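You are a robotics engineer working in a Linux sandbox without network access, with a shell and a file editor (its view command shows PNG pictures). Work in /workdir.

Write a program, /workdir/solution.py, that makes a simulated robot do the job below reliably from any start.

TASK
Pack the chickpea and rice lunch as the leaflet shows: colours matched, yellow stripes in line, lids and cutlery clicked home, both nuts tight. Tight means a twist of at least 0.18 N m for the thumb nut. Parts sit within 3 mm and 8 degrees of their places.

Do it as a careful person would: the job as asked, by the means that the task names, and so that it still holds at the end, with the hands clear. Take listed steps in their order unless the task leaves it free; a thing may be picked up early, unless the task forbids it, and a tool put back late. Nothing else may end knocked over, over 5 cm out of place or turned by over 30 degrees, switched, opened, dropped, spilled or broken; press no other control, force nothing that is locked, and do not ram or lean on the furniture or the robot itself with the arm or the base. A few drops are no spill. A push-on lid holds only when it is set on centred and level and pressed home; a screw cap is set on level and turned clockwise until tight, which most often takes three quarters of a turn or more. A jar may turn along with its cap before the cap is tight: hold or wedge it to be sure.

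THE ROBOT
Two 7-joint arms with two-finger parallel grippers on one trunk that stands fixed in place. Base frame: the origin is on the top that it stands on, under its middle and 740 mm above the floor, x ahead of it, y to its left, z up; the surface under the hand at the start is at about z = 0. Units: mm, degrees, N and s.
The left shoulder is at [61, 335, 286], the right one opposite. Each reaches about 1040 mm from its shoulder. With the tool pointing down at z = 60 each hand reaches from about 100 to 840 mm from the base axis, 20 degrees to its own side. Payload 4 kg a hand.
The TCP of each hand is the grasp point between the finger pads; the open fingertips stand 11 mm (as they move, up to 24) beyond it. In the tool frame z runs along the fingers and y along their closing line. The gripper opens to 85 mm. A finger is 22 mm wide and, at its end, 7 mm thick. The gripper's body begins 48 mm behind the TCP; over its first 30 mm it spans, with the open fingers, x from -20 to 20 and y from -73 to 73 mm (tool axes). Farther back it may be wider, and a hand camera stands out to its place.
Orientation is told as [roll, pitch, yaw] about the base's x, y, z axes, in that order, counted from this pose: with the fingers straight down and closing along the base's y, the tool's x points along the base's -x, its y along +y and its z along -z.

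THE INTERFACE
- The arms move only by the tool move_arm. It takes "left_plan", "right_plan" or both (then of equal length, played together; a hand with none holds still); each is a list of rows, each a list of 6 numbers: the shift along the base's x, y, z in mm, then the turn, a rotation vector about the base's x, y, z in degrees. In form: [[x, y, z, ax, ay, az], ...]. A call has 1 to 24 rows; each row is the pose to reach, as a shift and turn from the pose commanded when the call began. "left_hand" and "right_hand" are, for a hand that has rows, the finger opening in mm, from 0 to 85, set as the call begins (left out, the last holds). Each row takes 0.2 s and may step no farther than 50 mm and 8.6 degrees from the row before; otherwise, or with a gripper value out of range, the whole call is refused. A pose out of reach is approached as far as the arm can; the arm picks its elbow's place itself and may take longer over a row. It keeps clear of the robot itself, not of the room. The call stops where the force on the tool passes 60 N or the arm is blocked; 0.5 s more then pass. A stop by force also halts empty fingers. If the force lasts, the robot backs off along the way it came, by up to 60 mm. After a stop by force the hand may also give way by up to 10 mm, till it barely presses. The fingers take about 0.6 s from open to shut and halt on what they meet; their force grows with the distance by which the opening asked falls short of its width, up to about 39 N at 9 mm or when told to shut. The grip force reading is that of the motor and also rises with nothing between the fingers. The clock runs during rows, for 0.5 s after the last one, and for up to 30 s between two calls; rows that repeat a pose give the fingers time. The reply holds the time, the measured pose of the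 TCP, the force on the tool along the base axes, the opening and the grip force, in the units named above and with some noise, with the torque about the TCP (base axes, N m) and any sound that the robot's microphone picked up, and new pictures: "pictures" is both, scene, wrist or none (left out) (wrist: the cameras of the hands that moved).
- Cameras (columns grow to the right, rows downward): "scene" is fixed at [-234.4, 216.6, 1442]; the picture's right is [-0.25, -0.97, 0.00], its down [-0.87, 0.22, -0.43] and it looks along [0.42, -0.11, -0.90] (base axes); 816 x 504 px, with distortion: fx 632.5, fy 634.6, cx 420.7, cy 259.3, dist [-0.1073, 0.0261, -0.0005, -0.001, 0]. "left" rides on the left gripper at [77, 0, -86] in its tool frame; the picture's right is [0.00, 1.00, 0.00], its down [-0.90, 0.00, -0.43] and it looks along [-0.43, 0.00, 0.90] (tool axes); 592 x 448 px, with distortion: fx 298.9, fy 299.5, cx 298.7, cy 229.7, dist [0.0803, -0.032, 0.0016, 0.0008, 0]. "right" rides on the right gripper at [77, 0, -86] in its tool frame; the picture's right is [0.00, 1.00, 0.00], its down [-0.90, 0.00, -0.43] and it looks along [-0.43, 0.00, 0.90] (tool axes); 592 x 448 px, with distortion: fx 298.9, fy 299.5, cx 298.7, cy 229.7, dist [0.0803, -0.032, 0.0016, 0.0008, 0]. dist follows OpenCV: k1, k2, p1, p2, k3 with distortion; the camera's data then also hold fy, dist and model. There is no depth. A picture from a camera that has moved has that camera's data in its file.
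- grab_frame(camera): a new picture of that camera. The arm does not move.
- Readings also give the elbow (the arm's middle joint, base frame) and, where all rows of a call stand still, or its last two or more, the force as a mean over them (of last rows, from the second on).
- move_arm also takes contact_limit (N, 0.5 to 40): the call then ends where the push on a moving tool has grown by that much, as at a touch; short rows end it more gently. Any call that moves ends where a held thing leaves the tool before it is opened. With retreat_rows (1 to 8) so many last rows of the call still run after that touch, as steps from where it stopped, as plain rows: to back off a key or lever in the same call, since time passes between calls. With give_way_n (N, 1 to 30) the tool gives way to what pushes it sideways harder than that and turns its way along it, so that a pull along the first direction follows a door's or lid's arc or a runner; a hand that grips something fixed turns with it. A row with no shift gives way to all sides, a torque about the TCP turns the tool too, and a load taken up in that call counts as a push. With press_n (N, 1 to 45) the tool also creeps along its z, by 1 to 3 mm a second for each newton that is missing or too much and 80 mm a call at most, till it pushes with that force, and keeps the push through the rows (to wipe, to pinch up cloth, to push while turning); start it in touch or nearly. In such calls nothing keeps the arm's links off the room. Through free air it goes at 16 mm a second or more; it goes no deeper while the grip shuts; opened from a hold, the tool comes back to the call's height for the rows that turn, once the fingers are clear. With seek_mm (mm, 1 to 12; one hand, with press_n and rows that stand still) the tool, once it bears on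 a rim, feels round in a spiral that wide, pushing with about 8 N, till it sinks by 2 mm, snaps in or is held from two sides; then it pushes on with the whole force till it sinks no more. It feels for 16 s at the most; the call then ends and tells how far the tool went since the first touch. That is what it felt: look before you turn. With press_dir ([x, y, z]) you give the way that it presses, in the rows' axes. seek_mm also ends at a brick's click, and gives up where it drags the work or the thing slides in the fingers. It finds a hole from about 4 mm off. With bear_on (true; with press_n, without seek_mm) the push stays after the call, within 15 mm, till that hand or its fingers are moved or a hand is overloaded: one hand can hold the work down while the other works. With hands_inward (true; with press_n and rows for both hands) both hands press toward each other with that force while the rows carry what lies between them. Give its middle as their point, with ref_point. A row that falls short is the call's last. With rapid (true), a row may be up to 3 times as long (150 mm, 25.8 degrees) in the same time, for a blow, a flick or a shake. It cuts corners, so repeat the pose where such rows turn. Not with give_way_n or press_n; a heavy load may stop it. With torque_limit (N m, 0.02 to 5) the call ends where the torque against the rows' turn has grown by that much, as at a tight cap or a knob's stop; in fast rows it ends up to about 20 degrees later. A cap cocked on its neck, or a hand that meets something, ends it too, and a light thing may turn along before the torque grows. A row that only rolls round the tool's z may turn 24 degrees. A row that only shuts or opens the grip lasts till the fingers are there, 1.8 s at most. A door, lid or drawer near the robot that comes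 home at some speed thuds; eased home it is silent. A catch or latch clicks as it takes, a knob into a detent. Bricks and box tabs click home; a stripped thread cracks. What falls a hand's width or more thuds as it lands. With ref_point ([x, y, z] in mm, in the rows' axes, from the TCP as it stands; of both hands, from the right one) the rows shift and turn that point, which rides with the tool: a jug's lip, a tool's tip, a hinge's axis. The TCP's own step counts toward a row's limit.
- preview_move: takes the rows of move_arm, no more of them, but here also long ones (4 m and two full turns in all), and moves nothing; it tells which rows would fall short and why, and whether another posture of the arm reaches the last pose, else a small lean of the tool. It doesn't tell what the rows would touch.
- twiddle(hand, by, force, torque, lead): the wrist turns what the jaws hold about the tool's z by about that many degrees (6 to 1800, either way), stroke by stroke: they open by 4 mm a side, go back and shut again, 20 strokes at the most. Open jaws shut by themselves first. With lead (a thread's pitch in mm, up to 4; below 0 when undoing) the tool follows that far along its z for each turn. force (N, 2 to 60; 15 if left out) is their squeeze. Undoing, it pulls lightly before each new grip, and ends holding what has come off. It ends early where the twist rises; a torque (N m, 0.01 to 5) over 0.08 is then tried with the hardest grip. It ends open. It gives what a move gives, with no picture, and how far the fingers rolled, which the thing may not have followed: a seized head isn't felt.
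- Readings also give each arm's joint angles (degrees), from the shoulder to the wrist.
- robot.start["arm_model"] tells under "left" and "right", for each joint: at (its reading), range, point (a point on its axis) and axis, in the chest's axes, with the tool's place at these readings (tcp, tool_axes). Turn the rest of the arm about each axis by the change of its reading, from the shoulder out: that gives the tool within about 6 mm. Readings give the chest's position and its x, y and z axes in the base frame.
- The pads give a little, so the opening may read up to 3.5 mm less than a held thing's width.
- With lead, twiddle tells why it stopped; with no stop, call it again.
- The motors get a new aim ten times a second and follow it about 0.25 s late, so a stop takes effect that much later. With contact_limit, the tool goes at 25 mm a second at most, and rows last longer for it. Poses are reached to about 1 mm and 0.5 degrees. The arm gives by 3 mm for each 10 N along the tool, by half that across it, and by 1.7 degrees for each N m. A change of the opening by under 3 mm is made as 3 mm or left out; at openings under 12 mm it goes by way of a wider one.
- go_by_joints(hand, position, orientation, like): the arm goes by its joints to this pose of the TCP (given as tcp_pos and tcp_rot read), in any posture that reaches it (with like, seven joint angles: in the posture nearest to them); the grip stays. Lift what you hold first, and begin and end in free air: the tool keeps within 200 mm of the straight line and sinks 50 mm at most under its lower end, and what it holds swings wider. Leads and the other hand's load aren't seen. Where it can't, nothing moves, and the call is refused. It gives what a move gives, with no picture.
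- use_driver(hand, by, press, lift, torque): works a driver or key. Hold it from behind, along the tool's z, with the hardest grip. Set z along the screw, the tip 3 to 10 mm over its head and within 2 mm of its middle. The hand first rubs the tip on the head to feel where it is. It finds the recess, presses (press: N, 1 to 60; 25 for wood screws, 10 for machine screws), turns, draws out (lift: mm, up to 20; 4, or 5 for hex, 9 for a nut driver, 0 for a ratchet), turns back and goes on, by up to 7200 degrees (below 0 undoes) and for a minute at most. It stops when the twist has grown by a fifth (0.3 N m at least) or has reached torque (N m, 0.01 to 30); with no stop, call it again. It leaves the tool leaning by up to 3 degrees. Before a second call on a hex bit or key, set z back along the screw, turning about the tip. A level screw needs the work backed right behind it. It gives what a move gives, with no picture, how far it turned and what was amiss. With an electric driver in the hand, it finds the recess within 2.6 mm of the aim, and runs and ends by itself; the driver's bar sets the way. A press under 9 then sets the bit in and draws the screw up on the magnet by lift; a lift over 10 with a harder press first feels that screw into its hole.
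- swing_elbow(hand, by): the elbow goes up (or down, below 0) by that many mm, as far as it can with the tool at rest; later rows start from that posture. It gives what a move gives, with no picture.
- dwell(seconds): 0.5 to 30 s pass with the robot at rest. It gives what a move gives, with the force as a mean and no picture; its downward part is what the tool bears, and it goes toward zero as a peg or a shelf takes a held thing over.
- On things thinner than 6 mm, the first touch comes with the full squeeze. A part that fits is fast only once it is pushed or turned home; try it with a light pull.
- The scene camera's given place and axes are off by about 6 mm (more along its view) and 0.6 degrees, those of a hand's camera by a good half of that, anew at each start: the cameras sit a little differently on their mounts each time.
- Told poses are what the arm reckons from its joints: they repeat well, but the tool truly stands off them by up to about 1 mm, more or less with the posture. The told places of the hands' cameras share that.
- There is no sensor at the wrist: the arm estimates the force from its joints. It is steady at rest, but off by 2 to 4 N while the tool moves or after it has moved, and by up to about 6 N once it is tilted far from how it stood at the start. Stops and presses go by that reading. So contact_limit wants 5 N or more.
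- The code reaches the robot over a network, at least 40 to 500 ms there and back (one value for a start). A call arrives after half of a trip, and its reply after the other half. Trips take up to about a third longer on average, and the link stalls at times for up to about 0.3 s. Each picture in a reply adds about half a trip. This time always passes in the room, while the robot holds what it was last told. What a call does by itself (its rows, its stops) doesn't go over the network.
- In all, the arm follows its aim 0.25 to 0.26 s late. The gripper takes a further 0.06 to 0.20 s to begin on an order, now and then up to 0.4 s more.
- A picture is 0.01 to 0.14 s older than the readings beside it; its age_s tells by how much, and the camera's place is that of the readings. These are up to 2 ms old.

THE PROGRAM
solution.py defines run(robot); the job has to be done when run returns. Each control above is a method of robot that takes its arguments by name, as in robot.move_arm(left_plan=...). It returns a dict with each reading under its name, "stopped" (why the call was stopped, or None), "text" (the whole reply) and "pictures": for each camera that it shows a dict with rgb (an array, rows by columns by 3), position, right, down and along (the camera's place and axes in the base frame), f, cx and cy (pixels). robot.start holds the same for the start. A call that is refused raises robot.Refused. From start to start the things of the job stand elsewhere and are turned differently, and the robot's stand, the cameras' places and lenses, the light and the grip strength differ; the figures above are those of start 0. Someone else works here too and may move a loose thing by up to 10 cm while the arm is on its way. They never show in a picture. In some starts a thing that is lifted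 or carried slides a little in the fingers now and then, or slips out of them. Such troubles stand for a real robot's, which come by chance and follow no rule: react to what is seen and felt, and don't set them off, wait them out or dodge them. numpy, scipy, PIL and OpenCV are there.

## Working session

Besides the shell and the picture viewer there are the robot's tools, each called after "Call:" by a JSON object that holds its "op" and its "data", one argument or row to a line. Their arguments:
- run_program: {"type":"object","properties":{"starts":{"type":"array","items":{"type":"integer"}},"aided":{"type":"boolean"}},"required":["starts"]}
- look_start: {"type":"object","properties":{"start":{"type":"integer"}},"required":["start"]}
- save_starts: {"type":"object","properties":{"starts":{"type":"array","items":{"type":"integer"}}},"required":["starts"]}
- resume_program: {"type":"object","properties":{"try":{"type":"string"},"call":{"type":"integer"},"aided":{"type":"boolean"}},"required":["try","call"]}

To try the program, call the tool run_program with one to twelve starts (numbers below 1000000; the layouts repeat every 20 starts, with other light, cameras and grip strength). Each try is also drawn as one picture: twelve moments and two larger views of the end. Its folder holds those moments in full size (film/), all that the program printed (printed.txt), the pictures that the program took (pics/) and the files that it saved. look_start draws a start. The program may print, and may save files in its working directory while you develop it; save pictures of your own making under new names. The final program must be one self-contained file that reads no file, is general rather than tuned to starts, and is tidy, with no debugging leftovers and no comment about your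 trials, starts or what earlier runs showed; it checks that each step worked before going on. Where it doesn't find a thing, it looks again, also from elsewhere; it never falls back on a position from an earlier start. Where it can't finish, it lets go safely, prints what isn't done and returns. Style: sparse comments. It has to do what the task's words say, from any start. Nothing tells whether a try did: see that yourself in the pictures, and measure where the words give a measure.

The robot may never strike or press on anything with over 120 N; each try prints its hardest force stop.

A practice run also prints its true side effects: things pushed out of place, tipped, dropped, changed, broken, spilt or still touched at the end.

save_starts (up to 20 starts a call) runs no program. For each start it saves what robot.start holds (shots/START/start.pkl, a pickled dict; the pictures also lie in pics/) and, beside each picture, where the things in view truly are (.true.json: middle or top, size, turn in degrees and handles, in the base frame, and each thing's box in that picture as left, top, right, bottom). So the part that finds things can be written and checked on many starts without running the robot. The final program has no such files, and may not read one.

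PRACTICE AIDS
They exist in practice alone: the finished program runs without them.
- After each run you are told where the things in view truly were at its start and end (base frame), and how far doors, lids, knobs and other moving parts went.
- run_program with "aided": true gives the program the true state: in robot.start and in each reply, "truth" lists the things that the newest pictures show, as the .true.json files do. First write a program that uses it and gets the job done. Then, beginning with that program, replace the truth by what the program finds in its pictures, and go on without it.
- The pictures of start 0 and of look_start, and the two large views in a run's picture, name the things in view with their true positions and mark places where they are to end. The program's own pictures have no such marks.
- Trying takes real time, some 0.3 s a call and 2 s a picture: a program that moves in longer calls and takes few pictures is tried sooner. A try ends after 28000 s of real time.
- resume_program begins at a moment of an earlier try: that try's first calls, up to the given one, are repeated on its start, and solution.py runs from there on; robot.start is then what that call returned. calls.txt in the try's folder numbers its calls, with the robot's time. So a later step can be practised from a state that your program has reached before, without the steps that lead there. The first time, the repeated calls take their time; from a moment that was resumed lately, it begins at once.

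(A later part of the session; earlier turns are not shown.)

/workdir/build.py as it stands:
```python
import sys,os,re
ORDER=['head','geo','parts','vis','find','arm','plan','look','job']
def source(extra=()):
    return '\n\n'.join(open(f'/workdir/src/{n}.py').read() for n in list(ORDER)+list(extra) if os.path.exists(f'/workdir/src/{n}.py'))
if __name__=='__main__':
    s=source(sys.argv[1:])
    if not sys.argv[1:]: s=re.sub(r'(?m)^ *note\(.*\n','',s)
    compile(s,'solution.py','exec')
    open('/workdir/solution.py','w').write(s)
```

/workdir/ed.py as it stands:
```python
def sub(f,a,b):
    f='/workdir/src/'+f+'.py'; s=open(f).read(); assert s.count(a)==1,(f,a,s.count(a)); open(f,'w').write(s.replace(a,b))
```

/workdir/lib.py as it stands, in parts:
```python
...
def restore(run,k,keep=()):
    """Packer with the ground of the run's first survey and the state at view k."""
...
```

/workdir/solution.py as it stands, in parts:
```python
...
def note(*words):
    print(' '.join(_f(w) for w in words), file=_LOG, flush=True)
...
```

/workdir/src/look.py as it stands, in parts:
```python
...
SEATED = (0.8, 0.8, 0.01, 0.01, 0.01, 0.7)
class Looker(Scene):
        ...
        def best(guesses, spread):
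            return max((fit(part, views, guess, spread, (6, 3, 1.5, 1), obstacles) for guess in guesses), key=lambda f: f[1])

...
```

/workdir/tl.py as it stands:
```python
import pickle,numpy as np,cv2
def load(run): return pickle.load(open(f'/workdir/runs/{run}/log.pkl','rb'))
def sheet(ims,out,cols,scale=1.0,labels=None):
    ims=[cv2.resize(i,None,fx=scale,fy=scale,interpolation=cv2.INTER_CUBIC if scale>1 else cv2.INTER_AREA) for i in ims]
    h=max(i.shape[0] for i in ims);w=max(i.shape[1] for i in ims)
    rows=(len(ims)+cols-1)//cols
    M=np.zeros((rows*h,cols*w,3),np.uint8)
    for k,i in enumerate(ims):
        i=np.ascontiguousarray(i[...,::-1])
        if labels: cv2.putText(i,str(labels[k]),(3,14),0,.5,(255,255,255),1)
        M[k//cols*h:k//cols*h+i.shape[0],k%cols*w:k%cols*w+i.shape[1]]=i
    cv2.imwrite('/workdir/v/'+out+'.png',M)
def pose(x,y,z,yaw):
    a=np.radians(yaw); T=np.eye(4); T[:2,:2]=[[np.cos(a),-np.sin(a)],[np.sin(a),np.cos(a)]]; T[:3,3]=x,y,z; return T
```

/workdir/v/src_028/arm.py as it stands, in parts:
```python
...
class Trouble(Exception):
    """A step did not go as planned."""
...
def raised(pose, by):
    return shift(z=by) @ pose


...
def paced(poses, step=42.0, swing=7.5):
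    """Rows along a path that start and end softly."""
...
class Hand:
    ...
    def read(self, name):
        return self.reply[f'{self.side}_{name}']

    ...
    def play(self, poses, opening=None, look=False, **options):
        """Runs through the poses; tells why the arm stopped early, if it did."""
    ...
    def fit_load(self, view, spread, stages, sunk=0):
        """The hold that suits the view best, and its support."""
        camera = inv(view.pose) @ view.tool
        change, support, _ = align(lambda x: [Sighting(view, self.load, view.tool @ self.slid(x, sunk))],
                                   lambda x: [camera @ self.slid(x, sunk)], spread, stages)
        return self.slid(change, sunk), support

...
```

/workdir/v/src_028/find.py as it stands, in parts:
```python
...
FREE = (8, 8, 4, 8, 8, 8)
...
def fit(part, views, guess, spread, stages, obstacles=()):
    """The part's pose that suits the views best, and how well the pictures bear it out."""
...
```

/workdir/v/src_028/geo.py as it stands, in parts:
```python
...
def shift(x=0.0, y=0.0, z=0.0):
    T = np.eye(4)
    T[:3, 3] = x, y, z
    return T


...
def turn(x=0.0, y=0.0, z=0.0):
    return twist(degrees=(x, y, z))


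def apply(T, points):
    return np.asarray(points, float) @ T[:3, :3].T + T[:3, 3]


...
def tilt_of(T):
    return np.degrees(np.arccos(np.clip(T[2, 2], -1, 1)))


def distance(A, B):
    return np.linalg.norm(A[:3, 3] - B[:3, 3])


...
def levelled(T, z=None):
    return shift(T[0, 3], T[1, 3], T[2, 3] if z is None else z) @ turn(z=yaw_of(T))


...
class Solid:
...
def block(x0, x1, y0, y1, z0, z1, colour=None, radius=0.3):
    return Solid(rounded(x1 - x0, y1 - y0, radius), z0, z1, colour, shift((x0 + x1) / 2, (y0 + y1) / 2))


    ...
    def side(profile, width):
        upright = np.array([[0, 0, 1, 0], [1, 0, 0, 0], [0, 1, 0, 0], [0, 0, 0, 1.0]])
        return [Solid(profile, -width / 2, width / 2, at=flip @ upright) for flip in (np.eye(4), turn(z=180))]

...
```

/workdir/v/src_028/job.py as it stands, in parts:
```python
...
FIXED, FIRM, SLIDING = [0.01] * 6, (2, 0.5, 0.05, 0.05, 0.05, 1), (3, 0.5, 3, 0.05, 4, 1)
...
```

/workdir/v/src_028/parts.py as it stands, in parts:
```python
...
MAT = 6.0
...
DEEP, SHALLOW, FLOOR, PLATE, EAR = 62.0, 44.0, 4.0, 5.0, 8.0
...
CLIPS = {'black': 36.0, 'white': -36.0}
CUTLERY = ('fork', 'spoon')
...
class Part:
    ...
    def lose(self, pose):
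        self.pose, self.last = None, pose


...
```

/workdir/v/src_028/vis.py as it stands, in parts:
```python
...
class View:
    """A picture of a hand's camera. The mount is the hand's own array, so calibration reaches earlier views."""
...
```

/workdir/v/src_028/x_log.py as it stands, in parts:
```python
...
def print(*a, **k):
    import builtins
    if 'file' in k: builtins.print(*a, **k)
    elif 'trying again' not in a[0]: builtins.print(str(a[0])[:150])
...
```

View /workdir/v/a.png

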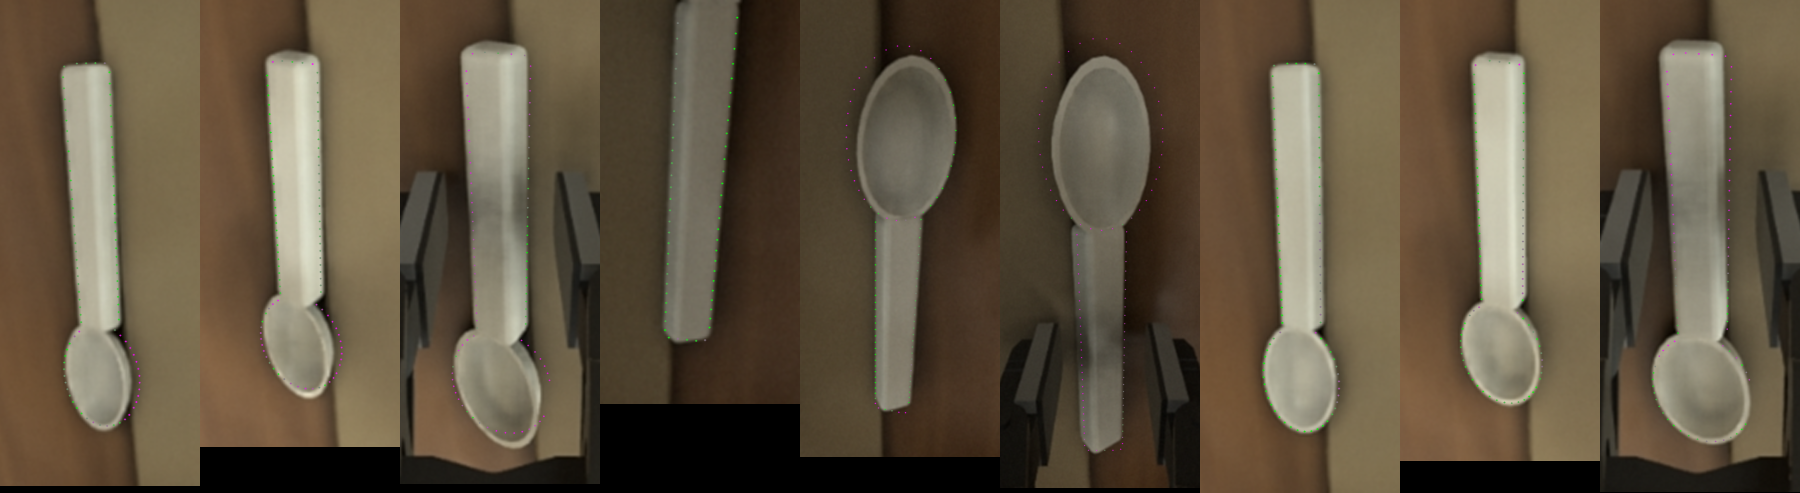

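```bash
cd /workdir; cat > t28.py <<'E'
from lib import *
import lib
def spoon(full):
    p=Part('spoon','white')
    if full: p.solids[0:2]=[block(-65,23,-7,7,full,10,'white',2)]
    return p
for run,sets in {'028_start93':[(148,149),(148,149,150),(153,154),(151,152,153,154),(158,159),(156,157,158,159)],'025_start73':[(163,164),(163,164,165),(167,168)]}.items():
  D=pickle.load(open(f'runs/{run}/views.pkl','rb'))
  for ks in sets:
    J,h,V=restore(run,ks[-1],ks); g=next(p for p in J.parts if p.kind=='spoon').pose
    out=f'{ks} {"".join(v.side[0] for v in V)}'
    for full in (0,1.5,3):
        sp=spoon(full); res=[fit(sp,V,q,FREE,(6,3,1.5,1)) for q in (g,levelled(g,0),levelled(g,3)@turn(x=30),levelled(g,3)@turn(x=-30))]
        pose,s=max(res,key=lambda r:r[1]); out+=f' | {apply(pose,(0,0,5.5))} t{tilt_of(pose):.0f} {s:.2f} #{np.argmax([r[1] for r in res])}'
    print(out)
E
python3 t28.py
```

```text
(148, 149) rr | [180.96  57.53  15.14] t23 0.63 #3 | [181.85  57.18   6.95] t14 0.72 #1 | [182.58  57.18   8.66] t34 0.73 #2
(148, 149, 150) rrr | [182.6   57.42   8.13] t38 0.64 #0 | [182.1  57.3   6.5] t11 0.65 #1 | [182.56  57.07   8.73] t37 0.74 #0
(153, 154) ll | [183.46  58.64   8.61] t30 0.66 #2 | [183.35  59.15   6.51] t29 0.86 #0 | [183.36  58.77   8.05] t32 0.89 #0
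(151, 152, 153, 154) rrll | [183.58  58.08   8.53] t25 0.70 #2 | [183.33  58.46   7.74] t31 0.85 #0 | [183.46  58.52   7.92] t32 0.87 #0
(158, 159) rr | [183.1   57.04  12.6 ] t28 0.77 #2 | [182.91  56.51   8.28] t30 0.86 #2 | [183.02  56.75   9.13] t31 0.91 #2
(156, 157, 158, 159) llrr | [183.13  57.53   9.45] t28 0.72 #2 | [182.79  57.08   9.1 ] t29 0.84 #0 | [182.95  57.34   9.26] t31 0.88 #2
(163, 164) rr | [182.76  59.29   7.62] t38 0.65 #0 | [182.1   59.16   7.75] t14 0.71 #1 | [182.77  59.29   9.41] t35 0.71 #2
(163, 164, 165) rrr | [182.76  59.48   8.51] t39 0.58 #0 | [182.64  58.65   8.11] t34 0.61 #0 | [182.75  59.01   8.84] t36 0.64 #0
(167, 168) rr | [330.39 125.18  10.28] t1 0.97 #0 | [330.23 125.14  10.92] t2 0.96 #3 | [330.52 125.13  10.7 ] t2 0.97 #2
```

```bash
cd /workdir; cat > t29.py <<'E'
from lib import *
from multiprocessing import Pool
def spoon(full):
    p=Part('spoon','white')
    if full: p.solids[0:2]=[block(-65,23,-7,7,full,10,'white',2)]
    return p
def one(run):
    D=pickle.load(open(f'runs/{run}/views.pkl','rb')); L=open(f'runs/{run}/log.txt').read().split('\n'); ids=[]; ev={}
    for l in L:
        if l.startswith('  view'): ids.append(int(l.split()[1]))
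        elif l.startswith('measure spoon'): ev['m']=ids[-2:]
        elif l.startswith('grip spoon'): ev['b']=ids[-1]
        elif l.startswith('RESULT spoon'): ev['r']=ids[-1]
    if len(ev)<3: return None
    def mk(k):
        d=D[k]; return View(dict(d['pic'],rgb=cv2.imdecode(d['pic']['rgb'],1)),d['tcp'],d['gap'],d['mount'],d['mat'])
    g=[q for n,q,_ in D[ev['b']]['parts'] if n=='spoon'][0]; M=[mk(k) for k in ev['m']]; B=mk(ev['b']); H=[ev['r']-2,ev['r']-1]; Rv=mk(ev['r']); out=[]
    J,h,_=restore(run,ev['r']); seat=J.cover.pose@shift(0,CLIPS['white'],PLATE); obs=[(s,p.pose) for p in J.packed for s in p.solids if s.radius>12]
    for full in (0,3,4):
        sp=spoon(full); row=[]
        pose,s=fit(sp,M,g,FREE,(6,3,1.5,1)); row+=[pose[2,3]-6 if tilt_of(g)<.5 and abs(g[2,3]-6)<.1 else np.nan,s]
        pose,s=fit(sp,[B],g,(2,2,.05,.05,.05,2),(5,3,1.5)); row+=[s]
        h.load=sp
        for k in H[:1]:
            h.hold=D[k]['hold']; v=mk(k); a,s0=h.fit_load(v,FIXED,(1,)); f,s1=h.fit_load(v,FIRM,(2,1,1)); q,s2=h.fit_load(v,SLIDING,(4,2,1,1)); row+=[s0,s1,s2,(inv(h.hold)@f)[0,3],(inv(h.hold)@q)[2,3]]
        pose,s=fit(sp,[Rv],seat,SEATED,(3,1.5,1),obs); row+=[(inv(seat)@pose)[0,3],s]
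        out.append(row)
    return out
if __name__=='__main__':
    A=np.array([r for r in Pool(2).imap(one,[r[5:-10] for r in sorted(glob.glob('runs/02[578]_*/views.pkl'))]) if r])
    print(len(A),'z sup | before | still firm free dx dz | res dx sup')
    for f in (np.nanmean,np.nanstd,np.nanmin): print(f.__name__); print(f(A,0))
E
python3 t29.py
```

```text
22 z sup | before | still firm free dx dz | res dx sup
nanmean
[[-0.21  0.96  0.83  0.8   0.83  0.86 -0.3   0.72 -0.98  0.96]
 [-0.19  0.95  0.83  0.79  0.84  0.86  0.13  0.61 -0.93  0.96]
 [-0.28  0.95  0.83  0.79  0.83  0.84  0.05  0.7  -0.94  0.96]]
nanstd
[[0.78 0.01 0.11 0.05 0.06 0.05 0.41 0.43 0.3  0.02]
 [0.58 0.01 0.11 0.07 0.06 0.06 0.46 0.47 0.28 0.01]
 [0.55 0.01 0.11 0.06 0.05 0.05 0.48 0.48 0.28 0.01]]
nanmin
[[-1.19  0.91  0.57  0.7   0.71  0.76 -1.49 -0.59 -1.57  0.94]
 [-1.12  0.92  0.53  0.66  0.71  0.72 -0.88 -1.   -1.48  0.94]
 [-0.97  0.92  0.54  0.7   0.71  0.73 -1.05 -0.87 -1.5   0.94]]
```

```bash
cd /workdir; python3 - <<'E'
from ed import sub
sub('parts','''block(-65, 23, -7, 7, 6.5, 10, colour, 2), block(-64, 23, -6, 6, 0, 6),''','''block(-65, 23, -7, 7, 3, 10, colour, 2), block(-64, 23, -6, 6, 0, 2.5),''')
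sub('look','''        free = best([part.pose, flat[0]], FREE)
''','''        rolled = [levelled(flat[0], MAT / 2) @ turn(x=roll) for roll in (-30, 30) if part.kind in CUTLERY and not on_mat]
        free = best([part.pose, flat[0], *rolled], FREE)
''')
sub('job','''        self.set_aside = False

''','''        self.set_aside, self.missed = False, None

''')
sub('job','''        stopped = hand.play(paced([hand.aim, pose], 6) + [pose], look=True, contact_limit=8)
        if stopped and distance(hand.pose, pose) > 5.5:
''','''        # A low part that the last grip missed is taken with the fingertips down on the ground.
        lowest = raised(pose, -5 * (part is self.missed and part.height < 15))
        stopped = hand.play(paced([hand.aim, lowest], 6) + [lowest], look=True, contact_limit=8)
        if stopped and hand.pose[2, 3] > pose[2, 3] + 5.5:
''')
sub('job','''            part.lose(part.pose)
            raise Trouble(f'the grip missed the {part.name}')
''','''            part.lose(part.pose)
            self.missed = part
            raise Trouble(f'the grip missed the {part.name}')
''')
sub('job','''        self.set_aside = hand.read('finger_gap') > width + 1.2 or tilt_of(part.last if part.kind == 'nut' else skew) > 1
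''','''        askew = hand.read('finger_gap') > width + 1.2 or tilt_of(part.last if part.kind == 'nut' else skew) > 1
        self.set_aside, self.missed = askew or part is self.missed, None
''')
E
grep -h -B14 -A6 'slipped' runs/02[1-8]_*/log.txt | grep -E '^=====|^held|held thing|located|slipped|^hold|  view' | cut -c1-140 | awk '/slipped/{print prev2; print prev; print} /located/{print; print ""} /view/{prev2=$0} /call .* move_arm/{prev=substr($0,1,60)}' | head -100
```

```text
located red lid [278.9 468.9 3.6 y87.8 t0.3]

  view 45 call 155 left [296.8 467.3 30.7 y177.8 t20.0] (-0.24 -0.05 0.41) [-32, 39, -15, 121, 25, 42, 0]
  call 158 move_arm stopped in row 13 (left hand): the held 
TROUBLE the red lid slipped out of the fingers
located red lid [326.7 464.5 4.8 y50.9 t4.3]

  view 149 call 648 left [296.1 194.0 32.5 y163.7 t0.2] (0.24 0.23 0.21) [32, 30, 3, 139, -7, 12, -6]
  call 649 move_arm stopped in row 7 (left hand): the held t
TROUBLE the fork slipped out of the fingers
located fork [317.8 187.7 4.6 y-16.1 t2.0]

  view 78 call 348 left [342.9 -253.6 40.9 y7.4 t0.2] (0.46 0.54 -0.03) [50, 66, -39, 55, 38, 69, 90]
  call 352 move_arm stopped in row 7 (left hand): the held t
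TROUBLE the blue pot slipped out of the fingers
located blue pot [364.9 -226.0 -3.8 y-1.1 t2.8]

  view 72 call 247 left [380.2 -238.9 39.1 y7.3 t2.0] (0.21 -0.12 -0.17) [55, 62, -16, 56, 17, 63, 102]
  call 250 move_arm stopped in row 5 (left hand): the held t
TROUBLE the green pot slipped out of the fingers
located green pot [384.4 -231.2 3.5 y3.4 t2.6]

  view 165 call 715 left [160.8 -48.6 35.1 y147.2 t5.5] (-0.33 -0.04 0.30) [83, 36, 6, 119, 5, 23, -50]
  call 718 move_arm stopped in row 6 (left hand): the held t
TROUBLE the fork slipped out of the fingers
located fork [153.8 -34.9 4.4 y148.1 t0.4]

located shallow [523.3 451.1 5.9 y12.2 t0.0]

  view 63 call 217 left [512.7 506.5 49.8 y-168.2 t0.1] (0.37 0.11 -0.57) [-21, 42, 1, 98, -1, 40, 11]
  call 220 move_arm stopped in row 6 (left hand): the held t
TROUBLE the shallow slipped out of the fingers
located shallow [522.2 440.2 5.9 y9.0 t0.0]

  view 110 call 384 left [198.6 14.9 30.6 y-1.0 t1.3] (0.58 -0.03 -0.08) [51, 36, -20, 125, 26, 24, 90]
  call 387 move_arm stopped in row 10 (left hand): the held 
TROUBLE the green cap slipped out of the fingers
located green cap [227.4 23.3 6.1 y-0.0 t0.7]

  view 131 call 459 left [530.3 131.3 182.7 y30.2 t0.3] (-0.11 0.16 0.27) [18, 34, -8, 84, 4, 62, 124]
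  call 463 move_arm stopped in row 1 (left hand): the held t
TROUBLE the orange cap slipped out of the fingers
located orange cap [477.7 -49.6 4.7 y-0.0 t6.6]

  view 152 call 532 left [530.4 400.2 50.7 y149.6 t0.1] (-0.10 0.38 0.19) [1, 41, 15, 100, -15, 40, 52]
  call 535 move_arm stopped in row 6 (left hand): the held t
TROUBLE the cover slipped out of the fingers
located cover [529.1 391.0 6.0 y154.5 t0.0]

  view 171 call 604 left [406.4 -24.3 32.4 y179.2 t0.1] (0.14 0.34 -0.58) [55, 45, 16, 96, -17, 41, -30]
  call 605 move_arm stopped in row 6 (left hand): the held t
TROUBLE the nut slipped out of the fingers
located nut [405.9 -24.4 4.8 y0.2 t0.5]

  view 43 call 141 left [343.5 512.8 54.4 y-119.8 t0.3] (0.02 -0.06 0.60) [-10, 32, 32, 127, -36, 30, 10]
  call 144 move_arm stopped in row 7 (left hand): the held t
TROUBLE the white tub slipped out of the fingers
located white tub [381.3 493.3 6.2 y146.3 t0.9]

  view 36 call 118 left [372.5 9.7 54.4 y30.6 t0.2] (0.44 -0.36 0.62) [32, 40, -20, 104, 20, 39, 86]
  call 121 move_arm stopped in row 20 (left hand): the held 
TROUBLE the white tub slipped out of the fingers
  view 29 call 90 left [359.3 547.7 55.0 y146.5 t0.3] (-0.06 -0.00 0.34) [-43, 32, -10, 120, 11, 28, 59]
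  call 93 move_arm stopped in row 5 (left hand): the held th
TROUBLE the white tub slipped out of the fingers
located white tub [343.9 550.1 8.0 y58.1 t0.1]

  view 52 call 175 left [355.1 495.1 54.1 y-89.9 t0.1] (-0.21 -0.49 0.27) [-33, 30, -5, 126, 6, 24, -67]
  call 178 move_arm stopped in row 10 (left hand): the held 
TROUBLE the white tub slipped out of the fingers
located white tub [392.4 442.0 8.1 y166.6 t6.9]

  view 72 call 246 right [260.4 262.0 27.6 y-16.4 t0.4] (-0.36 -0.29 -0.06) [62, 61, -22, 62, 22, 61, 80]
  call 249 move_arm stopped in row 1 (right hand): the held 
TROUBLE the red lid slipped out of the fingers
located red lid [243.5 266.8 6.0 y73.8 t0.4]

  view 114 call 390 right [142.7 212.0 32.6 y-4.3 t20.1] (-0.20 0.21 -0.02) [51, 60, -39, 79, 16, 53, 91]
  call 394 move_arm stopped in row 7 (right hand): the held 
TROUBLE the blue cap slipped out of the fingers
located blue cap [143.4 213.5 4.6 y-1.2 t3.0]

  view 114 call 405 left [189.8 -263.1 32.7 y179.8 t17.9] (0.24 0.04 0.26) [73, 63, 9, 55, -24, 74, -60]
  call 408 move_arm stopped in row 5 (left hand): the held t
TROUBLE the green cap slipped out of the fingers
located green cap [201.6 -256.3 5.4 y0.2 t1.6]

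  view 120 call 425 left [199.8 -258.0 32.1 y-150.5 t9.2] (0.24 -0.27 0.80) [78, 55, 12, 72, -23, 54, -87]
  call 428 move_arm stopped in row 6 (left hand): the held t
TROUBLE the green cap slipped out of the fingers
located green cap [214.8 -239.1 5.0 y0.0 t2.9]
```

```bash
cd /workdir; python3 - <<'E'
from ed import sub
sub('job','''    except (Trouble, robot.Refused) as trouble:
        print(f'Giving up: {trouble}.')''','''    except Exception as trouble:
        print(f'Giving up: {trouble}.')''')
sub('find','''        count, labels, stats, _ = cv2.connectedComponentsWithStats(patches)''','''        _, labels, stats, _ = cv2.connectedComponentsWithStats(patches)''')
sub('x_log','''    elif 'trying again' not in a[0]: builtins.print(str(a[0])[:150])''','''    elif 'trying again' not in a[0]:
        if 'Giving up' in a[0]: note(traceback.format_exc())
        builtins.print(str(a[0])[:150])''')
E
python3 build.py; grep -n 'note' solution.py; wc solution.py; python3 -m pyflakes solution.py 2>&1 | head; awk 'length>130' solution.py | wc -l; python3 - <<'E'
import ast,collections
src=open('/workdir/solution.py').read(); T=ast.parse(src)
loads=collections.Counter()
for n in ast.walk(T):
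    if isinstance(n,ast.Name) and isinstance(n.ctx,ast.Load): loads[n.id]+=1
    if isinstance(n,ast.Attribute) and isinstance(n.ctx,ast.Load): loads[n.attr]+=1
for n in ast.walk(T):
    if isinstance(n,(ast.FunctionDef,ast.ClassDef)) and not loads[n.name] and not n.name.startswith('__'): print('unused def',n.name)
    if isinstance(n,ast.Attribute) and isinstance(n.ctx,ast.Store) and not loads[n.attr]: print('unused attr',n.attr)
    if isinstance(n,ast.FunctionDef):
        st={m.id for m in ast.walk(n) if isinstance(m,ast.Name) and isinstance(m.ctx,ast.Store)}|{a.arg for a in n.args.args}
        ld={m.id for m in ast.walk(n) if isinstance(m,ast.Name) and isinstance(m.ctx,ast.Load)}
        if st-ld-{'_','self'}: print(n.name,st-ld-{'_','self'})
for n in T.body:
    if isinstance(n,ast.Assign):
        for m in ast.walk(n):
            if isinstance(m,ast.Name) and isinstance(m.ctx,ast.Store) and not loads[m.id]: print('unused',m.id)
    if isinstance(n,(ast.Import,ast.ImportFrom)):
        for a in n.names:
            if not loads[a.asname or a.name]: print('unused import',a.name)
E
```

```text
 1713 10241 83906 solution.py
python3.13: No module named pyflakes
2
unused def run
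```

```bash
cd /workdir; awk 'length>130' solution.py; cp solution.py v/sol_029.py; rm -rf v/src_029; cp -r src v/src_029
```

```text
            x = x + np.linalg.solve(slopes.T * weight @ slopes + np.diag(spread ** -2), slopes.T @ (weight * miss) - x / spread ** 2)
        failed = sum(ramp(max(distance(pose, at), angle(pose, at)), 30, 10) for h, p, at in self.failures if h is hand and p is part)
```

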